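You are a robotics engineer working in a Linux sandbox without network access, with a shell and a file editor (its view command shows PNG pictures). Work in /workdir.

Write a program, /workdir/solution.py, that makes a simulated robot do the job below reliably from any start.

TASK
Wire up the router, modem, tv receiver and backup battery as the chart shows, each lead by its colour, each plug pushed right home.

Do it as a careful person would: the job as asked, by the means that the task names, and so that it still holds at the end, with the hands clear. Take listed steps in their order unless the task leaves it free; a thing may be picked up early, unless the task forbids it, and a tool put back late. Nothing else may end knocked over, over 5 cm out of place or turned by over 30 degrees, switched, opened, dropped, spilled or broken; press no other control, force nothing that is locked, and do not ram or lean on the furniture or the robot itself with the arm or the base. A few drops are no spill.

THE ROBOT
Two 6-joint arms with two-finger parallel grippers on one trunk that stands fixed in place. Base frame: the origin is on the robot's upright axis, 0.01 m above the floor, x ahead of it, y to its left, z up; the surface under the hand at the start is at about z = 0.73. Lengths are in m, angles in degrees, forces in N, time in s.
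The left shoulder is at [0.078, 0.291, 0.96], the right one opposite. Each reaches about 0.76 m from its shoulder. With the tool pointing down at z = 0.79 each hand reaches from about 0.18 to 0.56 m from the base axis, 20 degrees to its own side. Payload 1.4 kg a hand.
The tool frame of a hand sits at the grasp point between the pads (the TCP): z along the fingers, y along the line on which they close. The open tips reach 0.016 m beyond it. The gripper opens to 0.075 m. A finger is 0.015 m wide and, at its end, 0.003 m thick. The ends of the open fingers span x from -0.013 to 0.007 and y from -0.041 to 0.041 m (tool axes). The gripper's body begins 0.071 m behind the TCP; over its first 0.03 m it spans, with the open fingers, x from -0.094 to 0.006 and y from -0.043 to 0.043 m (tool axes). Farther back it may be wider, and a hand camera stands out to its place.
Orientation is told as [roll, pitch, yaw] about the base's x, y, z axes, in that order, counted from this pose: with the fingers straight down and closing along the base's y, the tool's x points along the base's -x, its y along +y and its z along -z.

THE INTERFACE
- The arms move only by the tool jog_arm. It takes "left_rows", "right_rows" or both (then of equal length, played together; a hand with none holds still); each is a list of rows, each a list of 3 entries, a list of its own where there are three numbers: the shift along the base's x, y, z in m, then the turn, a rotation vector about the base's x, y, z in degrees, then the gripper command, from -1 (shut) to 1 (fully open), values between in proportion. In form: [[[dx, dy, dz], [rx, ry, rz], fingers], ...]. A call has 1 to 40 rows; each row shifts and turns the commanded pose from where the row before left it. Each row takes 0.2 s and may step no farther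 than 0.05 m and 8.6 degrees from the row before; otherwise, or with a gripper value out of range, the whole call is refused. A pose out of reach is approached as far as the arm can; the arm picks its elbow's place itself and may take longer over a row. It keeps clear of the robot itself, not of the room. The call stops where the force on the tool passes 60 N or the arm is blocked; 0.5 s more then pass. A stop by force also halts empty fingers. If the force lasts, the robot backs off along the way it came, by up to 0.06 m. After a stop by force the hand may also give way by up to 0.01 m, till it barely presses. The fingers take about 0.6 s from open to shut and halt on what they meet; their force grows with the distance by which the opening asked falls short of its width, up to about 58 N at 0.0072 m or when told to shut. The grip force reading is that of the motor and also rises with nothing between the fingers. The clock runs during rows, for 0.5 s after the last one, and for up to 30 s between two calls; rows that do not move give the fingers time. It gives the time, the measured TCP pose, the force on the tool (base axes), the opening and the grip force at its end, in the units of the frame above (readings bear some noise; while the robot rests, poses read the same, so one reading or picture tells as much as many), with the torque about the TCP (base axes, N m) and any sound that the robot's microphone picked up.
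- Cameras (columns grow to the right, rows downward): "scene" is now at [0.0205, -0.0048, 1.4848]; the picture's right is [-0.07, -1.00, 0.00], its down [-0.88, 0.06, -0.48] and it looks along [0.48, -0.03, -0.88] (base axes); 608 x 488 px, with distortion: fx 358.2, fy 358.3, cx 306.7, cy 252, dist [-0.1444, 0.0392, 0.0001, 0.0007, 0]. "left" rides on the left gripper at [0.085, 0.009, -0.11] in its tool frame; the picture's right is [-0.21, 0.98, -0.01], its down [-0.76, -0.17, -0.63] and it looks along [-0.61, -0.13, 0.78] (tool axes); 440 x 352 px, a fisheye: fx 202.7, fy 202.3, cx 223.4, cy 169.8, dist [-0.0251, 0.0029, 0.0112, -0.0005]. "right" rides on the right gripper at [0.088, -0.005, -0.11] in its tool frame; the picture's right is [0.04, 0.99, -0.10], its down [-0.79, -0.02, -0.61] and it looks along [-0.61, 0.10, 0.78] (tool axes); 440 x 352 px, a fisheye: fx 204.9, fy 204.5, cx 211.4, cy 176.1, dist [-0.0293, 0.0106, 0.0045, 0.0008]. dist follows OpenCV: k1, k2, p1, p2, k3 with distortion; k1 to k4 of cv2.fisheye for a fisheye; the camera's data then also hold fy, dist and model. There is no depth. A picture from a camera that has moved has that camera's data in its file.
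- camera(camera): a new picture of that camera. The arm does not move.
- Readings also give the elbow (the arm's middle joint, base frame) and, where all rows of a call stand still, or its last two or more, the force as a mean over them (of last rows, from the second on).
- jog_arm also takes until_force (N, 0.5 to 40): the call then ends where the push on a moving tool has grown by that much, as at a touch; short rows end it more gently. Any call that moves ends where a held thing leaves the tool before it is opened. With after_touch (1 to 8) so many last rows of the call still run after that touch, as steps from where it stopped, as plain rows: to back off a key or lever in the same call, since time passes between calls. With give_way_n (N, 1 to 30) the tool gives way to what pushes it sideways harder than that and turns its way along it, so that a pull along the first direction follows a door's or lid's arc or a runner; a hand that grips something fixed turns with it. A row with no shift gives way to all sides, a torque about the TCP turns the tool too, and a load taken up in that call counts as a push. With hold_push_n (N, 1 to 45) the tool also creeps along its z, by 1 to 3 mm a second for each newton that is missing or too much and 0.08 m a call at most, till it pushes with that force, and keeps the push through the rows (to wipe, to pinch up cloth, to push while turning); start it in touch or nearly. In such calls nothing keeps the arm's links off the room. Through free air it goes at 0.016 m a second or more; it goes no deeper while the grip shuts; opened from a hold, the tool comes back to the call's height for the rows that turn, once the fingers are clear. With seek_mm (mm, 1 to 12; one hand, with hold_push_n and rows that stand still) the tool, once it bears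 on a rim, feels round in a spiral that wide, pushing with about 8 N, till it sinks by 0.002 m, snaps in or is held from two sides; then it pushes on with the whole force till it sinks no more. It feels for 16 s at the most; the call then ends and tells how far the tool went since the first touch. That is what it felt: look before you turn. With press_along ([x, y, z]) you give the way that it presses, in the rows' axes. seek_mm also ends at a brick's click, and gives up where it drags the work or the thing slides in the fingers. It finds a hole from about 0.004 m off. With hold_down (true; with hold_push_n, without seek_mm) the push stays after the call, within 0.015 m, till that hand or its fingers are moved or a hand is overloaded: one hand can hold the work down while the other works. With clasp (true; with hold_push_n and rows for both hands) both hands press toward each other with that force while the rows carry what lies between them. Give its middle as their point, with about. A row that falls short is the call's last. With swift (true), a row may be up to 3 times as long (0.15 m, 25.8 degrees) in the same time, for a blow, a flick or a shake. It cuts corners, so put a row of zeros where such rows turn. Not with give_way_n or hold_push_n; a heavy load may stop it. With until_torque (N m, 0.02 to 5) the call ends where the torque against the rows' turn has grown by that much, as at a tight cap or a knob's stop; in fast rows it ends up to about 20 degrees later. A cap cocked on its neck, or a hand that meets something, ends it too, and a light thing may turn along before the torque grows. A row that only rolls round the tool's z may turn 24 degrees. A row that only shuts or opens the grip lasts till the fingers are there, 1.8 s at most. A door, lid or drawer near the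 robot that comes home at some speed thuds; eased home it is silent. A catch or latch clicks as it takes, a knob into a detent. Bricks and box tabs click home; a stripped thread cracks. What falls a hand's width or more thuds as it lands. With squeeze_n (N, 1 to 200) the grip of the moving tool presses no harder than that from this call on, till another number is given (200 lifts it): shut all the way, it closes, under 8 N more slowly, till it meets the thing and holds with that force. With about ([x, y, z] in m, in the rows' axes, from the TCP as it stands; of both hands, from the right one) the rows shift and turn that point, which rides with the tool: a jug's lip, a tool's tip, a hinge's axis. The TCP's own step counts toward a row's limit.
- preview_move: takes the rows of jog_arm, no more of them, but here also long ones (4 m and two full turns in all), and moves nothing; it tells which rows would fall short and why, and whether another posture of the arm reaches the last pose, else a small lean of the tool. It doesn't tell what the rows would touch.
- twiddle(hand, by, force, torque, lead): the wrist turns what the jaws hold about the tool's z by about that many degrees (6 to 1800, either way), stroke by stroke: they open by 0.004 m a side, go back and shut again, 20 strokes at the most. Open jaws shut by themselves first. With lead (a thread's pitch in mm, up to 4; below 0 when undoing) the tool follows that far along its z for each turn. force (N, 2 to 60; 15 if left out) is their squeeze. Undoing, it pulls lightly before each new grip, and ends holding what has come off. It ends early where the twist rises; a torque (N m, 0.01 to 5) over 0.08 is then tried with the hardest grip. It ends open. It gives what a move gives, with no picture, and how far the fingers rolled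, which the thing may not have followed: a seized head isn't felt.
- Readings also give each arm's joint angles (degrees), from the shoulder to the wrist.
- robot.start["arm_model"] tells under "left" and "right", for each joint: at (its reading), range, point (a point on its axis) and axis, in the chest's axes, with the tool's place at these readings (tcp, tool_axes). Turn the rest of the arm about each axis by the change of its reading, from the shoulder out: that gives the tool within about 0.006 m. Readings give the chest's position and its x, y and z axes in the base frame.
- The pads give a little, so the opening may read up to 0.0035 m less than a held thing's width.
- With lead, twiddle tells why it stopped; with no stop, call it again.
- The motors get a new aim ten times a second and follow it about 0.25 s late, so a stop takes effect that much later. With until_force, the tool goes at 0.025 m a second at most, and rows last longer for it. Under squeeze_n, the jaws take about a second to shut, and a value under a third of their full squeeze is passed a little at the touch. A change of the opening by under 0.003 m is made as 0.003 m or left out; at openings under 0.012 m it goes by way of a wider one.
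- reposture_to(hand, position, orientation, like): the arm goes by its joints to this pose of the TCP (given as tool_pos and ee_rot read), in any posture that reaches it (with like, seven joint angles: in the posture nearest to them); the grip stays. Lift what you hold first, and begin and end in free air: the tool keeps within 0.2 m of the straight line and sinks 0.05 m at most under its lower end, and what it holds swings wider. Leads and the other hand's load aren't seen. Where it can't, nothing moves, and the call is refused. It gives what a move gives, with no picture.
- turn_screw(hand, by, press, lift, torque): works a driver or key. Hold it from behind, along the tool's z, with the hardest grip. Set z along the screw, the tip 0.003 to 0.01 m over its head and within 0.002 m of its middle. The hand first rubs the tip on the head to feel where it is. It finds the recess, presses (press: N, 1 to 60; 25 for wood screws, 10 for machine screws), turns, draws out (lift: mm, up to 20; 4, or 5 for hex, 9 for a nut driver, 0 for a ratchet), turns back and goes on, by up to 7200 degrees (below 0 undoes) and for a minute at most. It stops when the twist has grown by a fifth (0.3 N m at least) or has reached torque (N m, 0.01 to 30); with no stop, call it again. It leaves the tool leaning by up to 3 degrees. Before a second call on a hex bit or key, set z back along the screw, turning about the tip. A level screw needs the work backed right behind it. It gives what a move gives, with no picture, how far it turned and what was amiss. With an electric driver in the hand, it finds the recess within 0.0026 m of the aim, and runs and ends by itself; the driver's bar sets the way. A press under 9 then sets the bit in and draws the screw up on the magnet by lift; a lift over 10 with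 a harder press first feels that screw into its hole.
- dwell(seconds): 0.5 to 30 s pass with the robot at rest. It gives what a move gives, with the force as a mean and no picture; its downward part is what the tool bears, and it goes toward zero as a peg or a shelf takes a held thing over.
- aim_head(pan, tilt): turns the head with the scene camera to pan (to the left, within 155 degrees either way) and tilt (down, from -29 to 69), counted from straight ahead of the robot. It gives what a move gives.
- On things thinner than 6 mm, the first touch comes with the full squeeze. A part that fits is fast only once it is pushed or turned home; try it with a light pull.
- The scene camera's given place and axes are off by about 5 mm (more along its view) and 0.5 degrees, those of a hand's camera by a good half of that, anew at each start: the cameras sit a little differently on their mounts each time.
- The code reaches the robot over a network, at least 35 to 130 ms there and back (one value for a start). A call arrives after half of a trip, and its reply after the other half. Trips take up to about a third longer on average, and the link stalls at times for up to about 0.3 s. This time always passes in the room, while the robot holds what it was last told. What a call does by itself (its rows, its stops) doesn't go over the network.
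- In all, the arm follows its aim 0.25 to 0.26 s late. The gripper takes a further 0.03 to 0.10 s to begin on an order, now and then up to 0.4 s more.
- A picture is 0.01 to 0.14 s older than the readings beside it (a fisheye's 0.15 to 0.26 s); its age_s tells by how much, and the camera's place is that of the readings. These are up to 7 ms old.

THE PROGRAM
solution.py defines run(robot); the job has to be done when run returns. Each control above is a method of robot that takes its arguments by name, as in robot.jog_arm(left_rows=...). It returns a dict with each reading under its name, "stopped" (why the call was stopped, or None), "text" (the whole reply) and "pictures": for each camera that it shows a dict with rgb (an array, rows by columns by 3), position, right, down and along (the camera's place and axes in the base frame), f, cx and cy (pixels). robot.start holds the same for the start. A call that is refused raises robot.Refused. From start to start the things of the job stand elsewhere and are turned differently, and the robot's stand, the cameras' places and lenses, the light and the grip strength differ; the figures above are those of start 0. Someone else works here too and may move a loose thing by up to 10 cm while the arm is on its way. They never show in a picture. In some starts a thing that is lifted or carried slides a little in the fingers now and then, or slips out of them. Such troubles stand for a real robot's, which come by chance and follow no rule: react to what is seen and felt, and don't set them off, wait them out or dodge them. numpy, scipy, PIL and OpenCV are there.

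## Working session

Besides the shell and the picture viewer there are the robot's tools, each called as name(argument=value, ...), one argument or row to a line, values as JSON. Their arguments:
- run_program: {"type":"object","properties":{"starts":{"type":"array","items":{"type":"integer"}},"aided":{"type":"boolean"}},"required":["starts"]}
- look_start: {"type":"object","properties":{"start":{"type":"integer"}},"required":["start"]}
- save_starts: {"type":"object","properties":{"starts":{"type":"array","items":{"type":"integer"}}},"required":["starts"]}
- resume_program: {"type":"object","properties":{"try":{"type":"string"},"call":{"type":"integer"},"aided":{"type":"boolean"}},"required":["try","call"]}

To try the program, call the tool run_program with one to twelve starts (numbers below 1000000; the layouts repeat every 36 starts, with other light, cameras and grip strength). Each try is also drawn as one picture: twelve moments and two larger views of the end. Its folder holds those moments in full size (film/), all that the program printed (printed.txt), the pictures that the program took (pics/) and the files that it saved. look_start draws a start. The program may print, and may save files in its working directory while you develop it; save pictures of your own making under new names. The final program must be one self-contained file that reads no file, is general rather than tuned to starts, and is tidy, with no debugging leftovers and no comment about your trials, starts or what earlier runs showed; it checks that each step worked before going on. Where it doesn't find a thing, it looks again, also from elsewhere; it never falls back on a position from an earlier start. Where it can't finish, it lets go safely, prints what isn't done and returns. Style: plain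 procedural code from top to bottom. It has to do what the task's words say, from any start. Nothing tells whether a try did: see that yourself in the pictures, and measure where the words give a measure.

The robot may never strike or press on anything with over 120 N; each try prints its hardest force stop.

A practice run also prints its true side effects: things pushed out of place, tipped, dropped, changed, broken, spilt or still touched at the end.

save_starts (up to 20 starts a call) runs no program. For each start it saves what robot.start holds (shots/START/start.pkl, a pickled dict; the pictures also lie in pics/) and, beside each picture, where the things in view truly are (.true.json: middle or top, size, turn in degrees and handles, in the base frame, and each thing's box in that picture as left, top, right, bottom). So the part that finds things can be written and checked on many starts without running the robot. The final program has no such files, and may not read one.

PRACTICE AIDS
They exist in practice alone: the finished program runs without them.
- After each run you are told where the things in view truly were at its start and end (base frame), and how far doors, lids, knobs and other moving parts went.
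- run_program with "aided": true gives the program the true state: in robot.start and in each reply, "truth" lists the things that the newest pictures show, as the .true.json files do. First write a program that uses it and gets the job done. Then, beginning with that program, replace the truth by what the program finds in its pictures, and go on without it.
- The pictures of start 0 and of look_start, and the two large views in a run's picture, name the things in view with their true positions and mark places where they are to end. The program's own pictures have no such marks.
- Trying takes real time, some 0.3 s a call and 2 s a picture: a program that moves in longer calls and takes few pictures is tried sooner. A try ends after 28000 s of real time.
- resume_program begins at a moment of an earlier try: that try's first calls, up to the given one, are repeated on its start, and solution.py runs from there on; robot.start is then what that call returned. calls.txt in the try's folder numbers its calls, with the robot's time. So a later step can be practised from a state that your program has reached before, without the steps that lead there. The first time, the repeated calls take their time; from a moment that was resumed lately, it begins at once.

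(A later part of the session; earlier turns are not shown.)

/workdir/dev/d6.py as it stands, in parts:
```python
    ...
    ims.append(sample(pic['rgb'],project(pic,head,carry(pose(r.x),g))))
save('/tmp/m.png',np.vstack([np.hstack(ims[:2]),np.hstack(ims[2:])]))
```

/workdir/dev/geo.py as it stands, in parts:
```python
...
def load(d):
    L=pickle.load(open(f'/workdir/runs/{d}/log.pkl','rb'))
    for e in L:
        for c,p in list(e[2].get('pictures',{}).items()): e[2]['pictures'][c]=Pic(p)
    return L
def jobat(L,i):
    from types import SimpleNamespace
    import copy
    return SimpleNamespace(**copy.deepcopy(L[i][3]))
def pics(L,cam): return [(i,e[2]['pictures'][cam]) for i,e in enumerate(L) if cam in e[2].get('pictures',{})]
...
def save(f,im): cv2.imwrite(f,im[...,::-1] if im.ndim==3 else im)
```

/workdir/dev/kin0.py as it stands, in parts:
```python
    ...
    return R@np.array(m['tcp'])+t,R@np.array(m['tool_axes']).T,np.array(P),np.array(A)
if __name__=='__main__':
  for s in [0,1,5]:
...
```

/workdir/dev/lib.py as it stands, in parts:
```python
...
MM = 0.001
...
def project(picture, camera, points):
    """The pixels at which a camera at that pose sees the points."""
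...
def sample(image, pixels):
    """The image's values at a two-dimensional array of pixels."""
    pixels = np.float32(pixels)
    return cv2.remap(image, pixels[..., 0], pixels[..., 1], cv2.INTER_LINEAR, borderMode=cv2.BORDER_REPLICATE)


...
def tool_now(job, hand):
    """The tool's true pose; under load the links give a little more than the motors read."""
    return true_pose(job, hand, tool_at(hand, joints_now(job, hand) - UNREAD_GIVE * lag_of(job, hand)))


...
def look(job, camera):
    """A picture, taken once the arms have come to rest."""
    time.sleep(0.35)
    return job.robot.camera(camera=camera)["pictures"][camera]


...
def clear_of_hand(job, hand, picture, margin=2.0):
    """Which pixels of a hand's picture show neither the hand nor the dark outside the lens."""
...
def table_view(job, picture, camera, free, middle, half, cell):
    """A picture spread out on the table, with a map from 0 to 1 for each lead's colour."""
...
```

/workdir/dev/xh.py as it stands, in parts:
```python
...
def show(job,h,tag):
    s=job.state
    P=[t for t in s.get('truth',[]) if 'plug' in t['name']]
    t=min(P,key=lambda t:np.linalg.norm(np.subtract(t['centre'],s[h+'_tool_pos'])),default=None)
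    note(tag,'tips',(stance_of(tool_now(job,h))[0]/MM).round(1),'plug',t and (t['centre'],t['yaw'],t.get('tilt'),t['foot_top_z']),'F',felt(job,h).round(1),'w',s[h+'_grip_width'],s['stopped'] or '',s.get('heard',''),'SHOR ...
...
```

run_program(
  starts=[0,4],
  aided=true,
)

```text
start 0: the program ran to its end; ended at 1720 s after 986 calls; force stops 1, the hardest at 60 N; side effects: net red lead a on the floor; net red lead b on the floor; picture: runs/016_start0/film.png
truly, at the start (base frame, m): blue lead middle [0.55, 0.386, 0.733]; blue network plug middle [0.45, 0.409, 0.736], turned 61.0 degrees; blue network plug middle [0.451, 0.438, 0.736], turned 70.0 degrees; red lead middle [0.471, 0.291, 0.732]; red round plug middle [0.323, 0.261, 0.736], turned 41.0 degrees; red flat plug middle [0.329, 0.346, 0.735], turned 81.0 degrees; green lead middle [0.313, 0.064, 0.733]; green round plug middle [0.321, 0.185, 0.736], turned -17.0 degrees; green round plug middle [0.402, 0.135, 0.736], turned -33.0 degrees; black lead middle [0.572, -0.394, 0.733]; black round plug middle [0.515, -0.462, 0.736], turned 103.0 degrees; black round plug middle [0.465, -0.444, 0.736], turned 119.0 degrees; yellow lead middle [0.501, -0.453, 0.735]; yellow network plug middle [0.349, -0.493, 0.736], turned 90.0 degrees; yellow network plug middle [0.345, -0.401, 0.736], turned 46.0 degrees
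truly, at the end (base frame, m): blue lead middle [0.374, 0.251, 0.741]; blue network plug middle [0.364, 0.152, 0.739], turned -157.0 degrees; blue network plug middle [0.439, 0.17, 0.738], turned 144.0 degrees; red lead middle [0.281, 0.428, -0.004]; green lead middle [0.374, -0.043, 0.746]; green round plug middle [0.464, -0.106, 0.758], turned -92.0 degrees; green round plug middle [0.469, 0.013, 0.758], turned -91.0 degrees; black lead middle [0.357, -0.19, 0.743]; black round plug middle [0.462, -0.156, 0.758], turned -93.0 degrees; black round plug middle [0.458, -0.23, 0.758], turned -92.0 degrees; yellow lead middle [0.371, -0.141, 0.75]; yellow network plug middle [0.458, -0.282, 0.759], turned -92.0 degrees; yellow network plug middle [0.473, 0.063, 0.758], turned -90.0 degrees
Not done: the red lead is not plugged into TV RECEIVER POWER.
Not done: the blue lead is not plugged into TV RECEIVER LAN.
Not done: the red lead is not plugged into BACKUP BATTERY 5 V.

start 4: the program ran to its end; ended at 1618 s after 914 calls; force stops 1, the hardest at 60 N; side effects: none; picture: runs/016_start4/film.png
truly, at the start (base frame, m): blue lead middle [0.586, 0.358, 0.749]; blue network plug middle [0.494, 0.29, 0.752], turned 121.0 degrees; blue network plug middle [0.494, 0.333, 0.752], turned 136.0 degrees; red lead middle [0.536, 0.191, 0.75]; red round plug middle [0.441, 0.074, 0.752], turned 112.0 degrees; red flat plug middle [0.412, 0.153, 0.751], turned 65.0 degrees; green lead middle [0.371, -0.032, 0.749]; green round plug middle [0.441, 0.055, 0.752], turned -45.0 degrees; green round plug middle [0.458, 0.03, 0.752], turned -43.0 degrees; black lead middle [0.416, -0.627, 0.749]; black round plug middle [0.303, -0.609, 0.752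], turned 60.0 degrees; black round plug middle [0.36, -0.532, 0.752], turned 49.0 degrees; yellow lead middle [0.495, -0.406, 0.749]; yellow network plug middle [0.373, -0.38, 0.752], turned 121.0 degrees; yellow network plug middle [0.352, -0.346, 0.752], turned 121.0 degrees
truly, at the end (base frame, m): blue lead middle [0.366, 0.076, 0.764]; blue network plug middle [0.362, 0.054, 0.759], turned 27.0 degrees; blue network plug middle [0.502, 0.108, 0.773], turned -97.0 degrees; red lead middle [0.371, 0.006, 0.758]; red round plug middle [0.505, 0.157, 0.773], turned -98.0 degrees; red flat plug middle [0.473, -0.138, 0.773], turned -101.0 degrees; green lead middle [0.366, -0.147, 0.761]; green round plug middle [0.469, -0.186, 0.773], turned -96.0 degrees; green round plug middle [0.41, -0.224, 0.754], turned 173.0 degrees; black lead middle [0.368, -0.278, 0.76]; black round plug middle [0.454, -0.311, 0.773], turned -98.0 degrees; black round plug middle [0.463, -0.233, 0.773], turned -95.0 degrees; yellow lead middle [0.396, -0.241, 0.772]; yellow network plug middle [0.451, -0.359, 0.773], turned -98.0 degrees; yellow network plug middle [0.377, -0.086, 0.753], turned 42.0 degrees; red tape gun middle [0.525, 0.755, 0.776], turned -52.0 degrees
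Not done: the blue lead is not plugged into ROUTER LAN.
Not done: the yellow lead is not plugged into ROUTER WAN.
```

```bash
cd /workdir/runs; for s in 0 4; do echo == $s; grep -E "NEXT|IN |SETBACK|draw out|STOPPED|heard|size|PRINT" 016_start$s/out.txt | cut -c1-150 | sed 's/np.float64//g; s/array//g' | head -90; done
```

```text
== 0
[29 48.9] size 0.9991592251569891 ['l', 'l', 'lr', 'lr', 'lr', 'rl', 'rl', 'r', 'r', 'r']
[30 48.9] NEXT black ('round', ([  52., -438.]), -164, 0.79) 0
[44 82.1]   SETBACK
[47 87.8] NEXT green ('round', ([-84., 156.]), 59, 0.74) 0
[75 141.0]     heard snap
[77 143.3]   IN ROUTER POWER green round left off [1.4 0.8 2. ]
[81 150.0] NEXT green ('round', ([-148.,  210.]), 70, 0.79) 0
[135 234.1]   SETBACK
[137 239.7] NEXT green ('round', ([-118.,  -80.]), -7, 0.74) 1
[152 264.9]     heard snap
[154 267.2]   IN BACKUP BATTERY 9 V green round right off [ 2.1 -0.5  0.3]
[158 273.3] NEXT black ('round', ([ -74., -132.]), 45, 0.82) 1
[173 300.2]     heard snap
[175 302.5]   IN BACKUP BATTERY 12 V black round right off [ 0.7 -1.3  0.8]
[179 308.4] NEXT black ('round', ([ -90., -414.]), -76, 0.71) 0
[240 401.0]     heard snap
[242 403.2]   IN MODEM POWER black round right off [ 2.7 -1.8  1.9]
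[246 408.8] NEXT red ('round', ([-172.,  276.]), 135, 0.82) 0
[278 474.5]     heard thud, thud
[279 474.5]   SETBACK
[282 477.6] NEXT yellow ('network', ([-118., -372.]), 151, 0.85) 0
[325 554.0]     heard snap
[327 556.3]   IN ROUTER WAN yellow network right off [ 6.2 -2.1  3.4]
[331 563.4] NEXT yellow ('network', ([-134., -462.]), -85, 0.84) 0
[361 611.5]     heard snap
[363 614.6]   IN MODEM LAN yellow network right off [ 1.4  0.5 -0.3]
[367 620.1] NEXT blue ('network', ([-50., 458.]), 160, 0.76) 0
[367 620.1]   SETBACK
[368 620.1]   draw out blue [ -6. 442.] 0.0 left 15
[378 642.2] NEXT blue ('network', ([-166.,  360.]), 164, 0.87) 1
[391 671.9]   SETBACK
[394 679.3] NEXT blue ('network', ([-130.,  206.]), -126, 0.84) 2
[410 711.8]   SETBACK
[413 717.8] NEXT blue ('network', ([-142.,  150.]), -126, 0.84) 3
[415 727.5]   SETBACK
[417 734.7]   draw out blue [-112.  192.] 0.0 left 15
[427 754.9] NEXT blue ('network', ([-180.,  228.]), -142, 0.86) 4
[472 830.3]     heard snap
[474 832.5]   IN ROUTER LAN blue network left off [-0.1  1.1  3.5]
[478 838.6] NEXT blue ('network', ([-212.,  176.]), 20, 0.64) 0
[480 845.2]   SETBACK
[482 849.4]   draw out blue [-212.  174.] 0.003 right 15
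[494 881.4] NEXT blue ('network', ([-146.,   94.]), -144, 0.83) 1
[515 923.7]   SETBACK
[518 927.6] NEXT blue ('network', ([-22., 164.]), -5, 0.84) 2
[518 927.6]   SETBACK
[519 927.6]   draw out blue [-68. 166.] 0.0 left 15
[529 951.1] NEXT blue ('network', ([-46., 214.]), 20, 0.86) 3
[540 972.5]   SETBACK
[543 976.5] NEXT blue ('network', ([-24., 182.]), 7, 0.87) 4
[565 1019.9]   SETBACK
[568 1023.9] NEXT blue ('network', ([-16., 164.]), 33, 0.81) 5
[568 1023.9]   SETBACK
[569 1023.9]   draw out blue [-60. 138.] 0.003 left 33
[575 1041.2]     STOPPED left stopped in row 6 (left hand): the force on the tool passed its limit at 60 N (the readings are from after the stop); the
[579 1047.3] NEXT blue ('network', ([-28., 172.]), 62, 0.84) 6
[579 1047.3]   SETBACK
[580 1047.3]   draw out blue [-62. 138.] 0.0 left 33
[590 1070.2]     heard pop
[594 1076.5] NEXT blue ('network', ([-88., 104.]), 58, 0.85) 7
[638 1147.0]   SETBACK
[640 1152.6] NEXT blue ('network', ([-120.,  196.]), -94, 0.85) 8
[703 1258.5]   SETBACK
[706 1262.4] NEXT red None 1
[706 1262.4]   SETBACK
[708 1262.4] NEXT red None 2
[708 1262.4]   SETBACK
[710 1262.4] NEXT blue ('network', ([-110.,  132.]), -25, 0.85) 9
[710 1262.4]   SETBACK
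[711 1262.4]   draw out blue [-152.  162.] 0.0 left 15
[722 1295.3] NEXT blue ('network', ([-98., 240.]), -45, 0.82) 10
[781 1382.2]   SETBACK
[783 1387.7] NEXT blue ('network', ([-122.,  164.]), -81, 0.86) 11
[882 1539.4]   SETBACK
[884 1545.1] NEXT blue ('network', ([-120.,   90.]), -61, 0.84) 12
[938 1634.9]   SETBACK
[940 1638.2] NEXT blue ('network', ([-80., 294.]), 79, 0.84) 13
[984 1713.6]   SETBACK
[986 1719.1] PRINT Not done: the red lead is not plugged into TV RECEIVER POWER.
[986 1719.1] PRINT Not done: the blue lead is not plugged into TV RECEIVER LAN.
[986 1719.1] PRINT Not done: the red lead is not plugged into BACKUP BATTERY 5 V.
== 4
[29 48.0] size 0.9281966147766272 ['l', 'l', 'lr', 'lr', 'rl', 'rl', 'r', 'r', 'r', 'r']
[30 48.0] NEXT blue ('network', ([-36., 392.]), -148, 0.78) 0
[89 139.9]   SETBACK
[91 145.5] NEXT black ('round', ([ -82., -438.]), 146, 0.8) 0
[131 210.1]     heard snap
[133 212.2]   IN BACKUP BATTERY 12 V black round right off [-4.1 -0.1  1.8]
[137 217.7] NEXT black ('round', ([-180., -330.]), -155, 0.75) 0
[169 269.6]     heard snap
[171 272.5]   IN MODEM POWER black round right off [-0.4 -1.2  0.6]
[175 277.8] NEXT blue ('network', ([-212.,  224.]), 153, 0.78) 1
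[258 395.9]     heard snap
[260 398.1]   IN TV RECEIVER LAN blue network left off [-2.   0.5 -1.4]
[264 404.0] NEXT blue ('network', ([-120.,   86.]), -110, 0.75) 0
[266 413.0]   SETBACK
[268 419.3]   draw out blue [-102.  130.] 0.0 left 15
[279 441.3] NEXT blue ('network', ([-212.,  158.]), -146, 0.79) 1
[291 466.9]   SETBACK
[294 472.5] NEXT blue ('network', ([-194.,   98.]), -131, 0.77) 2
[317 520.5]   SETBACK
[320 525.3] NEXT green ('round', ([-40., 134.]), 45, 0.63) 0
[384 631.5]     heard snap
[386 633.6]   IN ROUTER POWER green round right off [-0.9  0.1  2.7]
[390 640.0] NEXT red ('flat', ([-104.,  246.]), 170, 0.78) 0
[450 734.6]     heard snap
[452 736.8]   IN BACKUP BATTERY 5 V red flat left off [0.8 2.8 0.3]
[456 744.3] NEXT green ('round', ([-18., 124.]), 18, 0.68) 0
[504 827.1]     heard snap
[506 829.3]   IN BACKUP BATTERY 9 V green round right off [1.2 1.  2.7]
[510 834.8] NEXT red ('round', ([-12., 152.]), -29, 0.72) 0
[527 863.8]     heard snap
[529 865.9]   IN TV RECEIVER POWER red round left off [ 1.3 -1.1  1. ]
[533 872.0] NEXT blue ('network', ([-172.,  250.]), 56, 0.83) 3
[574 940.8]   SETBACK
[577 944.7] NEXT blue ('network', ([-94., 268.]), 31, 0.83) 4
[586 965.6]     STOPPED left None {'left hand out of reach, approached as far as the arm can': 'row 1 (row 1: joint 4 at its end (1 is at the shoulder
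[596 980.0]     STOPPED left stopped in row 15 (left hand): the force on the tool passed its limit at 60 N (the readings are from after the stop); the
[599 982.5]   SETBACK
[602 986.3] NEXT yellow ('network', ([  -6., -288.]), -56, 0.59) 0
[602 986.3]   SETBACK
[603 986.3]   draw out yellow [ -60. -256.] 0.022 right 15
[614 1009.9] NEXT yellow ('network', ([-150., -362.]), -152, 0.76) 1
[643 1058.9]     heard snap
[645 1061.0]   IN MODEM LAN yellow network right off [-0.5  0.4  0.8]
[649 1066.3] NEXT yellow ('network', ([-150., -234.]), -124, 0.75) 0
[687 1134.4]     heard pop
[690 1136.5]   SETBACK
[693 1142.0] NEXT yellow ('network', ([-124.,   26.]), 63, 0.84) 1
[705 1165.2]   SETBACK
[708 1170.7] NEXT yellow ('network', ([-84.,  46.]), 58, 0.84) 2
[728 1217.9]     STOPPED right None {'right hand out of reach, approached as far as the arm can': "row 1 (row 1: the arm can't take that pose from thi
[730 1219.1]   SETBACK
[733 1225.3] NEXT yellow ('network', ([-140.,  -82.]), 11, 0.75) 3
[748 1257.0]   SETBACK
[751 1262.2] NEXT blue ('network', ([-160.,  290.]), 67, 0.82) 5
[771 1298.7]     STOPPED left None {'left hand out of reach, approached as far as the arm can': 'row 1 (row 1: joint 4 at its end (1 is at the shoulde
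[775 1303.0]   SETBACK
[778 1307.1] NEXT blue ('network', ([-126.,  322.]), 62, 0.82) 6
[782 1316.7]   SETBACK
[784 1320.7]   draw out blue [-154.  280.] 0.0 left 15
[796 1345.0] NEXT yellow ('network', ([-100.,  -28.]), 11, 0.73) 4
[808 1367.0]   SETBACK
[811 1372.4] NEXT yellow ('network', ([-90.,  -2.]), 22, 0.76) 5
[839 1423.2]   SETBACK
[842 1430.3] NEXT blue ('network', ([-186.,   48.]), -72, 0.77) 7
[854 1458.1]   SETBACK
[857 1462.5] NEXT blue ('network', ([-120.,  172.]), -7, 0.77) 8
[859 1471.4]   SETBACK
[861 1476.0]   draw out blue [-166.  172.] 0.0 left 15
[867 1490.0] NEXT yellow ('network', ([-110.,   10.]), -95, 0.75) 6
[869 1499.6]   SETBACK
[871 1505.8]   draw out yellow [-84. -20.] 0.038 right 15
[877 1521.2] NEXT blue ('network', ([-128.,  154.]), 0, 0.73) 9
[879 1529.0]   SETBACK
[881 1533.8]   draw out blue [-166.  154.] 0.008 left 15
[887 1548.0] NEXT blue ('network', ([-126.,  150.]), 2, 0.76) 10
[889 1556.0]   SETBACK
[891 1560.6]   draw out blue [-178.  148.] 0.005 left 15
[897 1574.6] NEXT blue ('network', ([-128.,  146.]), 0, 0.74) 11
[899 1582.4]   SETBACK
[901 1587.0]   draw out blue [-180.  146.] 0.005 left 15
[907 1600.8] NEXT yellow ('network', ([-110.,    8.]), -105, 0.73) 7
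[907 1600.8]   SETBACK
[908 1600.8]   draw out yellow [-96. -24.] 0.04 right 15
[914 1617.7] PRINT Not done: the blue lead is not plugged into ROUTER LAN.
[914 1617.7] PRINT Not done: the yellow lead is not plugged into ROUTER WAN.
```

View /workdir/runs/016_start0/film.png

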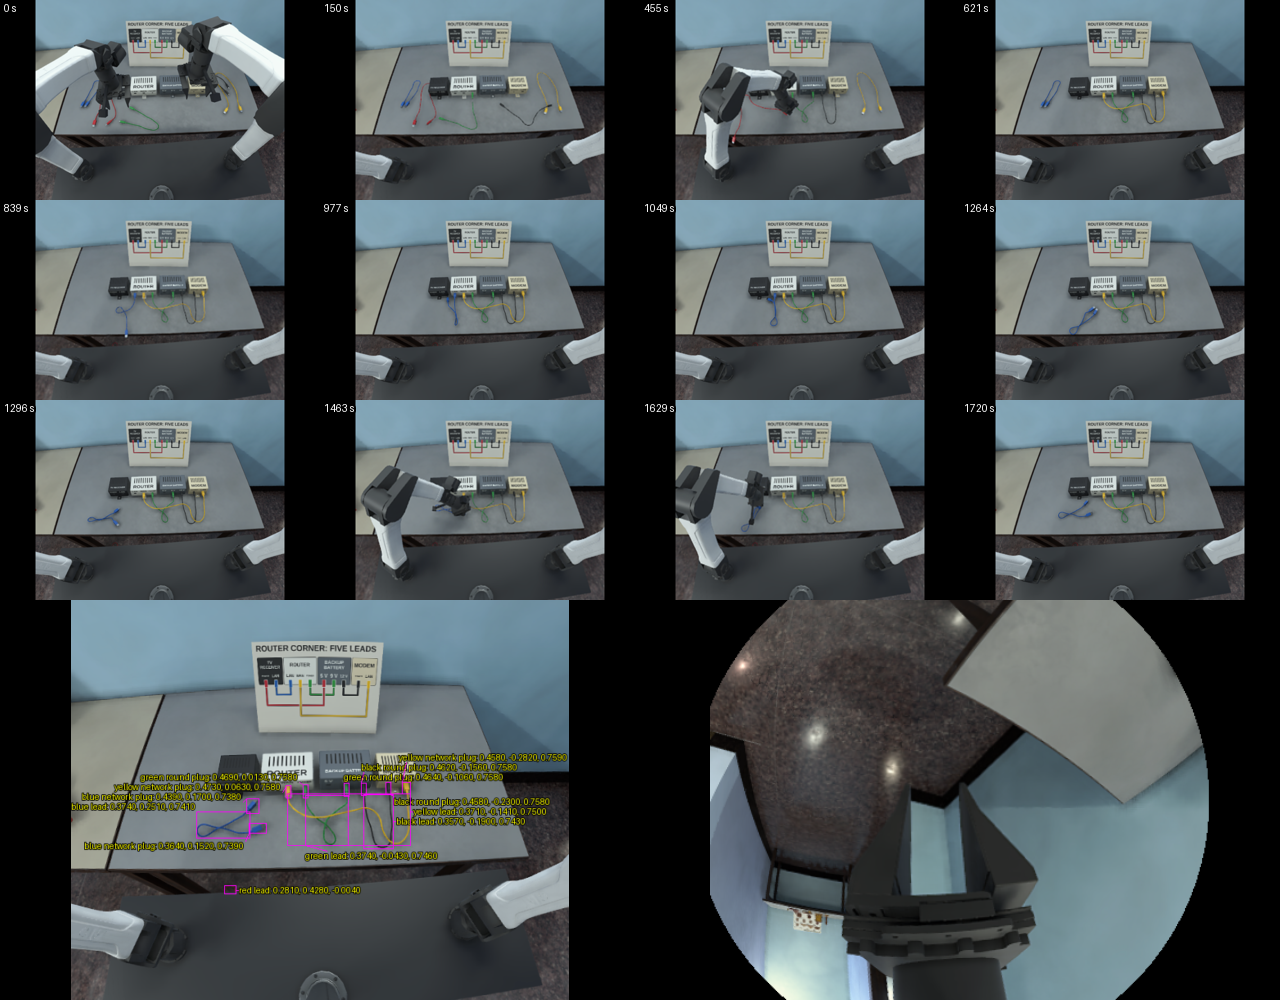

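```bash
cd /workdir/dev; cat > show.sh <<'E'
#!/bin/bash
# show.sh run from to [grep -v pattern]
awk -v a=$2 -v b=$3 '{n=substr($1,2)+0; if(n>=a&&n<=b) print}' /workdir/runs/$1/out.txt | sed -E 's/np.float(64|32)//g; s/array//g; s/ +/ /g; s/\[ /[/g; s/^\[([0-9]+) [0-9.]+\]/\1/; s/\. /.0 /g' | grep -vE "${4:-zzzz}" | cut -c1-${W:-150}
E
chmod +x show.sh; ./show.sh 016_start0 30 135 | awk '/feel/{printf "%s%s%s ",$3,","$4,","$5; next}{print}'
```

```text
30 NEXT black ('round', ([52., -438.]), -164, 0.79) 0
32 see round [50.5 -444.0 ] -164 score 0.7 crowd 0.03
32 grip ('right', (3, 15, (0.7)))
34 see round [43.0 -447.8] -164 score 0.71 crowd 0.06
37 down: floor -0.3 miss [-1.52 -1.18 0.0 ] F[1.4 -0.0 -4.7] w23.1 T[0.515, -0.462, 0.736] 103.0 90
38 shut: width 12.0 ahead 4.4 z -0.0 F[1.3 0.1 -4.6] w11.1 T[0.516, -0.465, 0.736] 103.0 90
38 lay at [-124.0 -75.] 120 cost 1.0 lean 0.0
39 laid F[0.6 0.2 -3.3] w11.1 T[0.364, -0.098, 0.738] 27.0 90
42 see round [-112.8 -93.7] 68 score 0.83 crowd 0.04
42 grip ('right', 'FINAL')
44 see round [-103.0 -102.7] 100 score 0.35 crowd 0.31
44 SETBACK
47 NEXT green ('round', ([-84., 156.]), 59, 0.74) 0
49 see round [-84.8 154.5] 59 score 0.83 crowd 0.05
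49 grip ('left', (0, 15, (0.7)))
51 see round [-84.8 155.3] 59 score 0.82 crowd 0.16
53 down: floor 1.9 miss [-2.18 1.63 -0.0 ] F[0.4 -0.5 -6.0 ] w22.9 T[0.402, 0.135, 0.736] -33.0 90
54 shut: width 12.0 ahead 1.6 z 1.8 F[0.1 -0.3 -5.6] w11.1 T[0.406, 0.132, 0.736] -33.0 90
54 lay at [-124.0 -25.] -90 cost 0.6 lean 0.0
55 laid F[0.2 -0.7 -3.5] w11.1 T[0.362, -0.036, 0.736] 178.0 90
58 see round [-119.5 -24.2] -40 score 0.88 crowd 0.07
58 grip ('left', 'FINAL')
60 see round [-112.8 -26.5] -38 score 0.88 crowd 0.0
63 down: floor 5.4 miss [-8.06 1.02 0.02] F[3.7 -3.2 -9.3] w23.1 T[0.361, -0.032, 0.736] -131.0 90
66 down: floor 5.4 miss [-3.13 0.09 0.05] F[3.2 -2.8 -8.5] w23.1 T[0.361, -0.032, 0.736] -131.0 90
67 shut: width 12.0 ahead 6.0 z 5.6 F[3.3 -2.8 -8.5] w11.1 T[0.361, -0.033, 0.736] -131.0 90
69 sight [0.67 -0.79 1.75 -0.25 1.04 0.15] nose [-15.37 -5.76 6.85] F[2.1 -0.1 -4.2] w11.1 T[0.443, 0.009, 0.764] -94.0 91
72 touch [1.5 -0.3 0.5]
73 light [3.4 0.4 1.5]
74 push 6 0 0 [8.67 1.59 1.4 0.22 -2.2 0.12] F[5.1 0.0 1.6] w11.1 T[0.467, 0.013, 0.758] -93.0 92
75 heard snap
75 push 10 0 0 [10.87 2.83 0.79 0.32 -2.11 0.04] F[9.6 0.0 -1.8] w11.1 T[0.469, 0.013, 0.758] -93.0 92
77 rest [10.9 0.8 2.0 ] F[0.3 -0.0 -0.2] w11.1 T[0.469, 0.013, 0.758] -93.0 91
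77 IN ROUTER POWER green round left off [1.4 0.8 2.0 ]
81 NEXT green ('round', ([-148., 210.]), 70, 0.79) 0
83 see round [-149.5 228.8] 74 score 0.84 crowd 0.04
83 grip ('right', 'FINAL')
85 see round [-149.5 232.5] 72 score 0.82 crowd 0.04
88 down: floor 7.4 miss [-4.48 -1.73 -0.02] F[1.9 4.3 -7.2] w23.1 T[0.342, 0.193, 0.736] -21.0 90
91 down: floor 7.3 miss [-1.23 -0.23 0.02] F[1.6 3.5 -6.4] w23.1 T[0.342, 0.193, 0.736] -21.0 90
92 shut: width 12.0 ahead 2.7 z 8.3 F[1.2 2.5 -5.5] w11.1 T[0.34, 0.198, 0.736] -21.0 91
94 sight [-0.26 -0.2 0.51 0.3 0.61 -0.22] nose [-13.34 2.96 8.81] F[3.3 0.9 -6.1] w10.9 T[0.437, -0.102, 0.766] -91.0 92
97 touch [3.2 -2.3 -0.4]
98 light [5.1 -2.7 0.8]
99 push 6 0 0 [9.32 -1.93 0.12 0.56 -1.45 -0.03] F[6.2 -0.5 -1.4] w10.9 T[0.459, -0.106, 0.758] -93.0 92
100 push 10 0 0 [9.08 -2.96 -0.02 0.01 -0.52 -0.33] F[10.9 -0.2 -2.9] w10.9 T[0.459, -0.106, 0.758] -93.0 92
101 push 13 0 0 [9.36 -3.58 -0.46 -0.01 -0.53 -0.43] F[14.4 0.3 -3.6] w10.9 T[0.459, -0.106, 0.758] -93.0 92
102 push 16 0 0 [9.5 -4.0 -0.13 -0.02 -0.65 -0.42] F[17.4 0.3 -4.1] w10.9 T[0.459, -0.106, 0.758] -93.0 92
103 push 18 0 0 [9.36 -4.4 -0.3 -0.07 -0.64 -0.48] F[18.6 0.1 -3.5] w10.9 T[0.459, -0.106, 0.758] -93.0 92
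104 push 17 4 0 [6.87 -4.47 -1.31 -0.0 3.15 -0.28] F[16.8 -0.3 -2.7] w10.9 T[0.457, -0.106, 0.759] -92.0 88
105 push 17 -4 0 [11.35 -3.86 1.38 0.12 -4.99 -0.33] F[16.0 -0.3 1.4] w10.9 T[0.462, -0.106, 0.756] -93.0 96
106 push 18 0 3 [9.2 -4.18 -0.8 -0.11 -1.06 2.05] F[17.7 -0.3 -2.6] w10.9 T[0.459, -0.107, 0.758] -90.0 92
107 push 18 0 -3 [8.92 -4.66 -0.25 -0.07 -0.66 -2.55] F[18.3 0.1 -3.1] w10.9 T[0.459, -0.105, 0.758] -95.0 92
109 rest [8.9 -0.2 1.0 ] F[0.5 -0.0 -0.8] w10.9 T[0.459, -0.105, 0.758] -95.0 92
111 sight [-0.97 2.14 0.47 0.27 0.62 0.1 ] nose [-5.1 -0.45 -0.01] F[-2.3 -0.3 3.8] w10.9 T[0.445, -0.105, 0.757] -93.0 92
112 touch [3.0 0.6 -0.1]
113 light [5.0 0.7 1.8]
[6.5,-4.5,1.2] [6.7,-1.8,1.0 [7.2,-4.5,0.2] [6.0,-0.2,-0.1] [7.9,-3.9,-0.4] [7.3,-1.5,-0.1] [9.0,-3.9,-0.5] 121 push 6 0 0 [9.11 -4.46 -0.83 0.13 1.02 -0.01] F[6.5 -0.0 -2.9] w10.9 T[0.458, -0.106, 0.758] -92.0 90
122 push 10 0 0 [8.65 -5.57 -1.09 -0.11 1.34 -0.15] F[10.9 -0.1 -2.9] w10.9 T[0.458, -0.106, 0.758] -92.0 90
123 push 13 0 0 [9.21 -5.91 -0.78 -0.14 1.11 -0.15] F[14.4 0.4 -3.9] w10.9 T[0.458, -0.106, 0.758] -92.0 90
124 push 16 0 0 [9.13 -6.61 -1.11 -0.21 1.2 -0.2 ] F[16.5 0.2 -3.3] w10.9 T[0.458, -0.106, 0.758] -92.0 90
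125 push 18 0 0 [9.35 -6.92 -0.64 -0.18 1.12 -0.21] F[18.9 0.3 -4.0 ] w10.9 T[0.458, -0.106, 0.758] -92.0 90
126 push 17 4 0 [6.74 -6.95 -1.99 -0.35 4.81 0.01] F[16.5 -0.1 -2.5] w10.9 T[0.456, -0.106, 0.76] -91.0 87
127 push 17 -4 0 [12.1 -6.49 0.4 -0.05 -3.74 0.19] F[15.4 -0.2 1.4] w10.9 T[0.461, -0.106, 0.757] -92.0 95
128 push 18 0 3 [8.65 -6.91 -1.36 -0.06 0.89 2.33] F[17.9 -0.3 -2.9] w10.9 T[0.458, -0.107, 0.758] -89.0 90
129 push 18 0 -3 [8.94 -7.25 -1.08 -0.12 0.58 -2.21] F[17.6 0.1 -2.9] w10.9 T[0.459, -0.105, 0.758] -94.0 91
131 rest [9.3 -3.3 0.4] F[0.4 -0.0 -0.7] w10.9 T[0.459, -0.105, 0.758] -94.0 91
132 lay at [-124.0 -75.] 110 cost 0.5 lean 0.0
133 laid F[-0.5 1.4 -3.1] w10.9 T[0.362, -0.101, 0.737] 17.0 92
135 SETBACK
```

```bash
cd /workdir/dev; cat > heads.py <<'E'
from lib import *
from geo import *
import sys
r=sys.argv[1];a,b=int(sys.argv[2]),int(sys.argv[3]);y0,y1=(float(sys.argv[4]),float(sys.argv[5])) if len(sys.argv)>5 else (-.6,.6)
L=load(r);ims=[];last=-9
for i,pic in pics(L,'scene'):
    if not a<=i<=b or L[i][3] is None or 'head' not in L[i][3]: continue
    if i==last+1: last=i;continue
    last=i;job=jobat(L,i);c=.002
    g=np.stack(np.meshgrid(np.arange(.18,-.30,-c),np.arange(y1,y0,-c),[.006],indexing='ij'),-1)[:,:,0]
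    im=sample(pic['rgb'],project(pic,job.head,g));im=np.uint8(np.clip(im*(150/np.median(im)),0,255));cv2.putText(im,str(i),(3,14),0,.5,(255,0,255));ims.append(np.pad(im,((1,1),(1,1),(0,0))))
n=max(1,1850//ims[0].shape[1]);n=min(n,len(ims));ims+=[ims[0]*0]*(-len(ims)%n)
save('/tmp/m.png',np.vstack([np.hstack(ims[i:i+n]) for i in range(0,len(ims),n)]))
E
python3 heads.py 016_start0 0 600 -0.5 0.5
```

```text
(no output)
```

View /tmp/m.png

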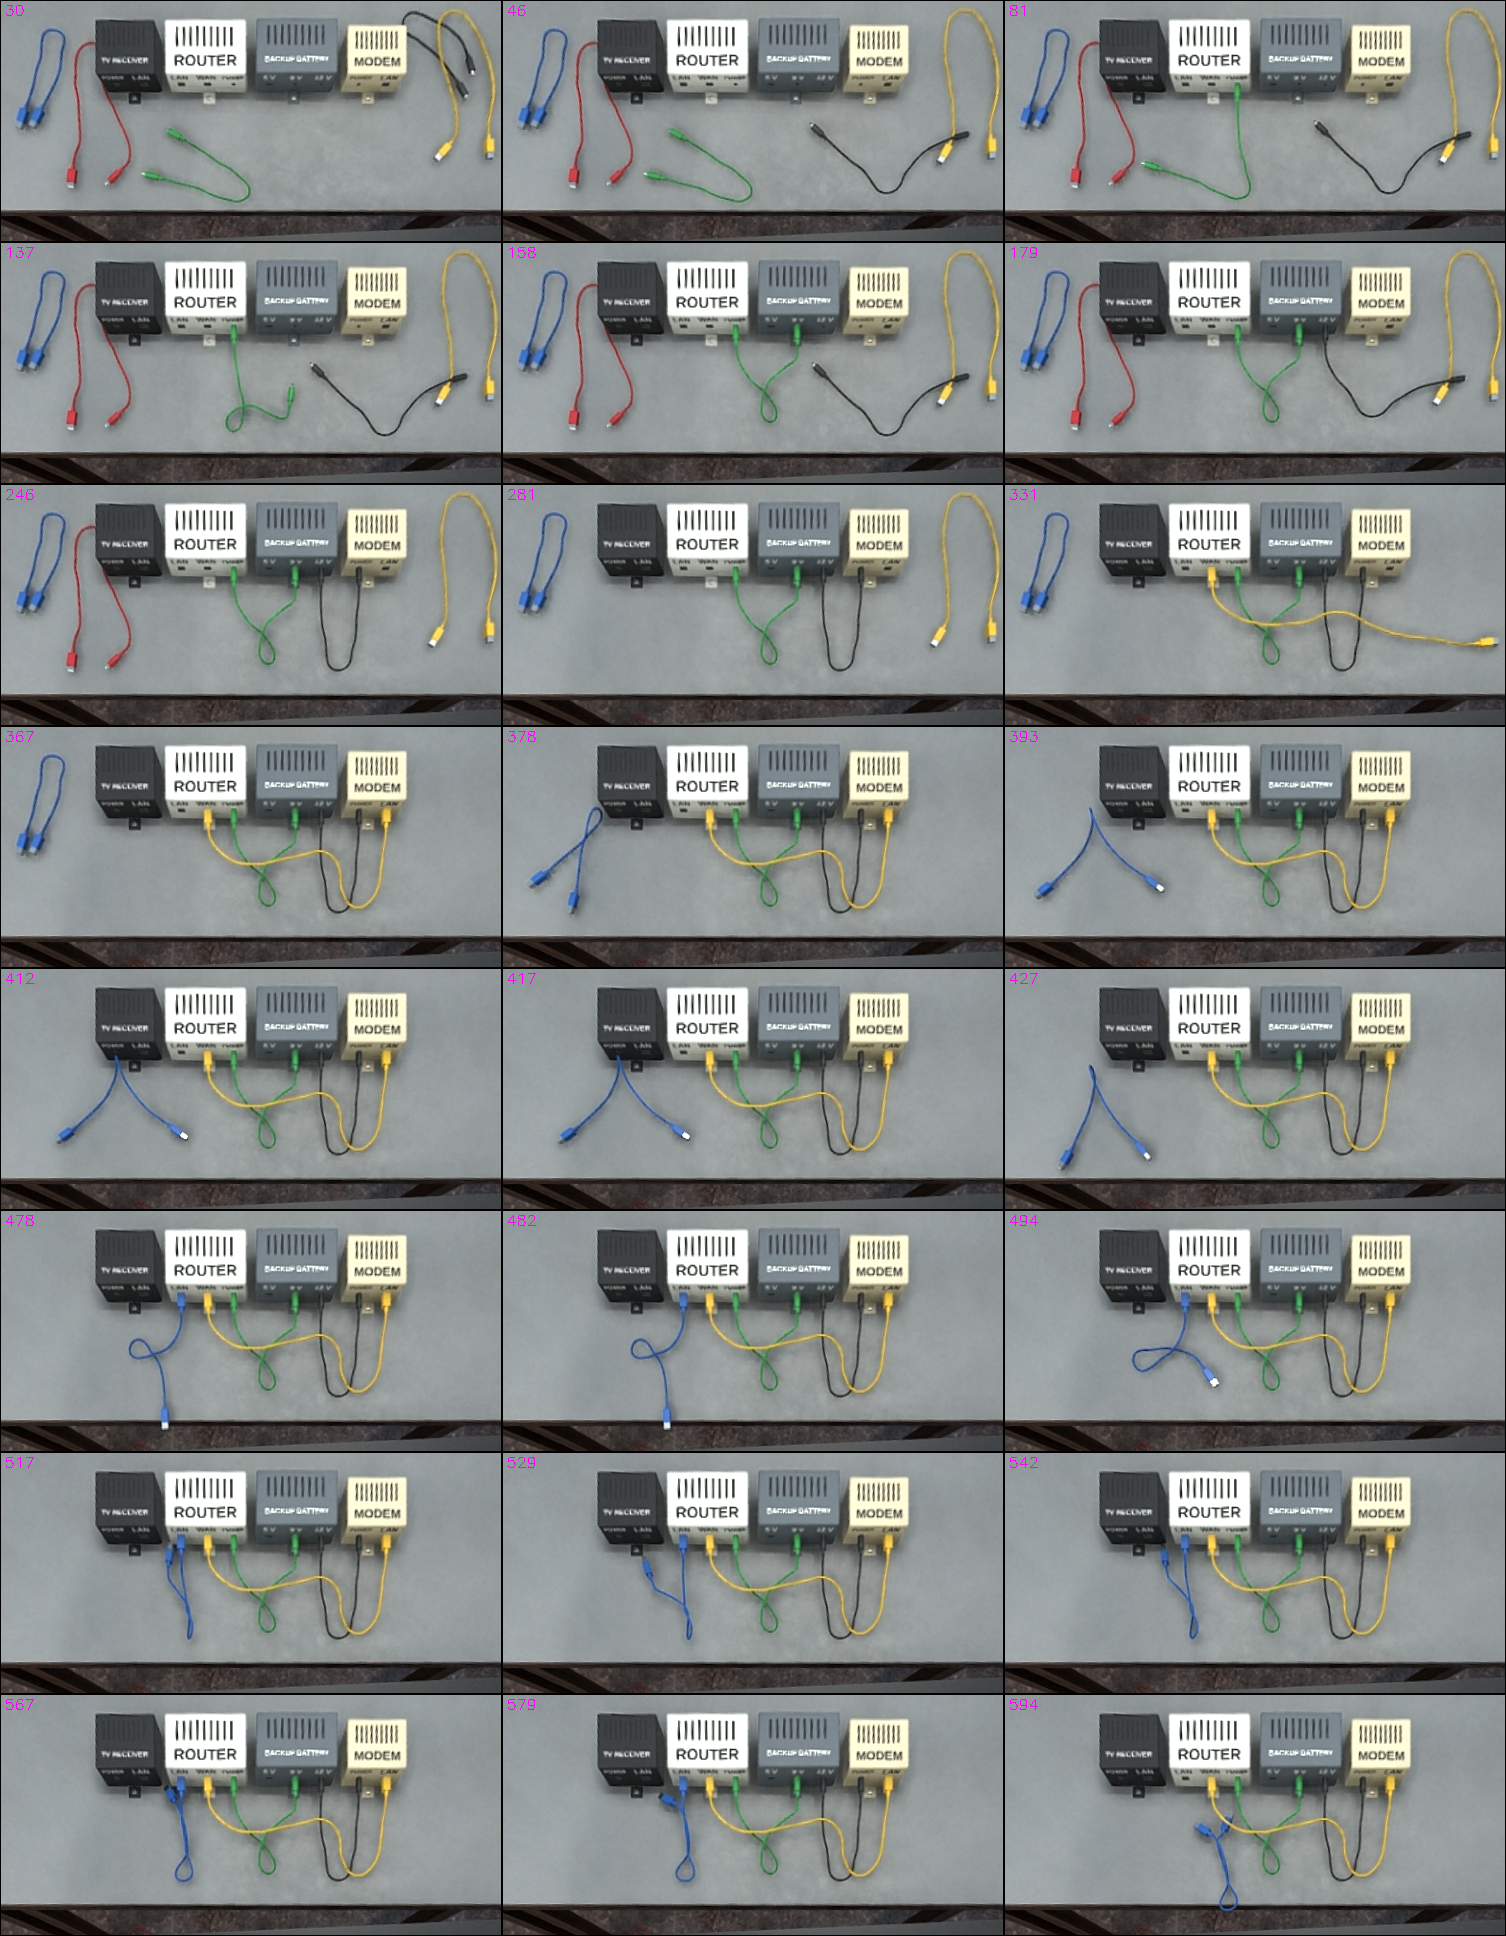

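```bash
cd /workdir/dev; W=125 ./show.sh 016_start0 246 280 'feel|push|shut' | sed -E 's/F\[[^]]*\] w[0-9.]+//'; echo; W=125 ./show.sh 016_start0 378 516 'feel|push' | sed -E 's/F\[[^]]*\] w[0-9.]+//; s/T\[[0-9.-]+, [0-9.-]+,/T[/'
```

```text
246 NEXT red ('round', ([-172., 276.]), 135, 0.82) 0
248 see round [-173.5 277.5] 133 score 0.88 crowd 0.0
248 grip ('left', (3, 15, (0.0)))
250 see round [-175.0 279.] 133 score 0.87 crowd 0.01
253 down: floor -1.7 miss [-0.45 1.37 -0.0 ]  T[0.323, 0.261, 0.736] 41.0 90
254 lay at [-124.0 175.] -100 cost 0.6 lean 0.0
255 laid  T[0.371, 0.157, 0.738] 168.0 90
258 see round [-129.3 172.0 ] -155 score 0.88 crowd 0.25
258 grip ('left', (3, 15, (3.8)))
260 see round [-130.0 172.] -155 score 0.88 crowd 0.17
263 down: floor -0.2 miss [0.96 -0.54 -0.01]  T[0.362, 0.157, 0.736] 113.0 90
264 lay at [-124.0 75.] -120 cost 0.8 lean 0.0
265 laid  T[0.366, 0.058, 0.738] 147.0 89
268 see round [-122.5 74.3] -128 score 0.87 crowd 0.11
268 grip ('left', (0, 15, (1.6)))
270 see round [-123.3 71.3] -128 score 0.9 crowd 0.29
273 down: floor 1.8 miss [-2.83 -0.77 -0.01]  T[0.364, 0.059, 0.736] 140.0 90
274 lay at [-124.0 425.] 100 cost 1.0 lean 0.0
276 laid  T[0.382, 0.405, 0.74] 7.0 89
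278 heard thud, thud
279 see round [-156.3 468.5] -88 score 0.12 crowd 0.0
279 grip None
279 SETBACK

378 NEXT blue ('network', ([-166., 360.]), 164, 0.87) 1
380 see network [-169.8 361.5] 164 score 0.85 crowd 0.1
380 grip ('left', (3, 15, (1.7)))
382 see network [-170.5 362.3] 164 score 0.86 crowd 0.09
384 down: floor -1.5 miss [-2.66 -0.52 0.01]  T[ 0.738] 161.0 87
385 shut: width 12.2 ahead 4.8 z -1.6  T[ 0.738] 162.0 87
385 lay at [-124.0 200.] -100 cost 0.6 lean 0.8726646259971648
386 laid  T[ 0.742] 171.0 88
389 see network [-122.5 200.8] -122 score 0.88 crowd 0.13
389 grip ('left', (0, 15, (1.5)))
391 see network [-125.5 212.0 ] 38 score 0.79 crowd 0.26
391 SETBACK
394 NEXT blue ('network', ([-130., 206.]), -126, 0.84) 2
396 see network [-134.5 203.0 ] -128 score 0.89 crowd 0.33
396 grip ('left', (0, 15, (4.3)))
398 see network [-136.8 201.5] -131 score 0.87 crowd 0.33
401 down: floor -0.2 miss [1.54 -0.62 -0.0 ]  T[ 0.737] -131.0 89
402 shut: width 12.2 ahead -0.9 z -0.4  T[ 0.738] 15.0 90
402 lay at [-124.0 125.] -110 cost 0.6 lean 0.8726646259971648
403 laid  T[ 0.742] 156.0 91
406 see network [-125.5 130.3] -115 score 0.89 crowd 0.16
406 grip ('left', (0, 15, (2.5)))
408 see network [-137.5 139.3] -116 score 0.74 crowd 0.48
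410 down: floor 13.8 miss [-3.28 0.9 0.0 ]  T[ 0.737] 140.0 90
410 SETBACK
413 NEXT blue ('network', ([-142., 150.]), -126, 0.84) 3
415 see network [-148.0 144.8] -130 score 0.89 crowd 0.36
415 grip None
415 SETBACK
417 draw out blue [-112.0 192.] 0.0 left 15
419 see lead [-113.5 193.5] 54 score 0 crowd 0.01
421 down: floor -0.0 miss [-1.32 -0.13 -0.01]  T[ 0.737] -130.0 89
422 shut: width 2.8 ahead 1.9 z 0.0  T[ 0.737] -135.0 89
422 lay at [-147.0 275.] 60 cost 0.8 lean 0.0
423 laid  T[ 0.739] 151.0 87
427 NEXT blue ('network', ([-180., 228.]), -142, 0.86) 4
429 see network [-181.5 228.8] -142 score 0.88 crowd 0.17
429 grip ('left', (3, 15, (2.6)))
431 see network [-182.3 229.5] -140 score 0.89 crowd 0.18
433 down: floor -1.3 miss [-1.56 -0.79 -0.01]  T[ 0.738] -143.0 86
434 shut: width 12.0 ahead -1.6 z -1.3  T[ 0.738] -147.0 86
434 lay at [-124.0 200.] -90 cost 0.5 lean 0.8726646259971648
435 laid  T[ 0.742] -178.0 87
438 see network [-112.8 205.3] -90 score 0.86 crowd 0.25
438 grip ('left', (0, 15, (3.1)))
440 see network [-112.0 202.3] -90 score 0.91 crowd 0.21
442 down: floor -0.2 miss [0.78 1.26 0.01]  T[ 0.736] 178.0 90
443 shut: width 14.1 ahead 4.7 z -0.3  T[ 0.736] 177.0 90
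443 lay at [-124.0 150.] -100 cost 0.5 lean 0.0
444 laid  T[ 0.738] 168.0 90
447 see network [-121.0 153.] -97 score 0.91 crowd 0.24
447 grip ('left', (0, 15, (3.3)))
449 see network [-121.0 154.5] -99 score 0.9 crowd 0.28
451 down: floor 0.3 miss [-1.37 -1.04 0.0 ]  T[ 0.736] 170.0 90
452 shut: width 14.3 ahead 9.4 z 0.4  T[ 0.736] 169.0 90
452 lay at [-124.0 100.] -100 cost 0.5 lean 0.0
453 laid  T[ 0.741] 168.0 90
456 see network [-129.3 100.0 ] -101 score 0.91 crowd 0.24
456 grip ('left', 'FINAL')
458 see network [-130.8 99.3] -101 score 0.9 crowd 0.1
461 down: floor 1.2 miss [-1.61 0.14 0.01]  T[ 0.736] 166.0 90
462 shut: width 14.1 ahead 7.3 z 1.2  T[ 0.736] 167.0 90
464 sight [-0.14 -0.68 -0.39 0.07 0.41 -0.01] nose [-9.85 0.01 9.55]  T[ 0.766] -93.0 90
467 touch [1.2 0.8 -1.5]
468 light [1.2 1.3 -1.3]
472 heard snap
474 rest [13.8 1.1 3.5]  T[ 0.758] -93.0 92
474 IN ROUTER LAN blue network left off [-0.1 1.1 3.5]
478 NEXT blue ('network', ([-212., 176.]), 20, 0.64) 0
480 see network [-236.0 191.] 26 score 0.15 crowd 0.03
480 grip None
480 SETBACK
482 draw out blue [-212.0 174.] 0.003 right 15
485 see lead [-210.5 180.8] 5 score 0 crowd 0.24
488 down: floor 2.8 miss [6.64 0.56 0.0 ]  T[ 0.736] 89.0 90
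489 shut: width 14.1 ahead -1.8 z 3.1  T[ 0.736] 91.0 90
489 lay at [-124.0 125.] -10 cost 0.7 lean 0.0
490 laid  T[ 0.742] 76.0 89
494 NEXT blue ('network', ([-146., 94.]), -144, 0.83) 1
496 see network [-152.0 88.8] -144 score 0.9 crowd 0.3
496 grip ('left', (0, 15, (4.1)))
498 see network [-152.8 88.0 ] -144 score 0.91 crowd 0.33
501 down: floor 1.4 miss [0.44 -2.21 0.01]  T[ 0.737] 124.0 86
502 shut: width 14.1 ahead -2.0 z 1.3  T[ 0.737] 125.0 87
502 lay at [-124.0 50.] -110 cost 0.8 lean 0.0
503 laid  T[ 0.739] 158.0 87
506 see network [-118.8 49.3] -110 score 0.9 crowd 0.22
506 grip ('left', (0, 15, (3.3)))
508 see network [-120.3 46.3] -110 score 0.89 crowd 0.49
510 down: floor 2.7 miss [-2.03 -0.74 -0.0 ]  T[ 0.737] 156.0 85
511 shut: width 14.3 ahead 7.7 z 2.6  T[ 0.737] 159.0 86
511 lay at [-78.0 300.] 90 cost 1.1 lean 0.0
512 laid  T[ 0.741] -3.0 86
515 see network [-39.0 343.5] -99 score 0.1 crowd 0.0
515 grip None
515 SETBACK
```

```bash
cd /workdir/dev; cat > hv.py <<'E'
from lib import *
from geo import *
import sys,re
def spot_of(r,i):
    for l in open(f'/workdir/runs/{r}/out.txt'):
        if l.startswith(f'[{i} ') and ' see ' in l:
            return np.r_[np.array(re.findall(r'\[([^\]]*)\]',l)[1].split(),float)*MM,.006]
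def view_of(L,r,i):
    job=jobat(L,i);h,pic=next(iter(L[i][2]['pictures'].items()))
    cam=tool_now(job,h)@job.mount[h];p=spot_of(r,i)
    return job,h,pic,cam,p,table_view(job,pic,cam,clear_of_hand(job,h,pic,1),p,(.08,.08),.00075)
if __name__=='__main__':
    ims=[]
    for a in sys.argv[1:]:
        if '_' in a: r=a;L=load(r);continue
        i=int(a);job,h,pic,cam,p,v=view_of(L,r,i)
        c=project(pic,cam,p);n=len(v.rgb)
        raw=cv2.warpAffine(pic['rgb'],np.array([[-1.5,0,n/2+1.5*c[0]],[0,-1.5,n/2+1.5*c[1]]]),(n,n),flags=cv2.INTER_CUBIC)
        cv2.putText(raw,a,(3,14),0,.5,(255,0,255))
        m=np.dstack([v.clutter,np.max([x for k,x in v.maps.items() if k!='black'],0),np.maximum(v.maps['black'],0.25*~v.bare)])
        ims.append(np.vstack([raw,np.uint8(np.clip(v.rgb*140,0,255))[::-1,::-1],np.uint8(m*255)[::-1,::-1]]))
    n=min(8,len(ims));ims+=[ims[0]*0]*(-len(ims)%n)
    save('/tmp/m.png',np.vstack([np.hstack(ims[i:i+n]) for i in range(0,len(ims),n)]))
E
python3 hv.py 016_start0 44 51 258 270 391 408 447 498
```

```text
(no output)
```

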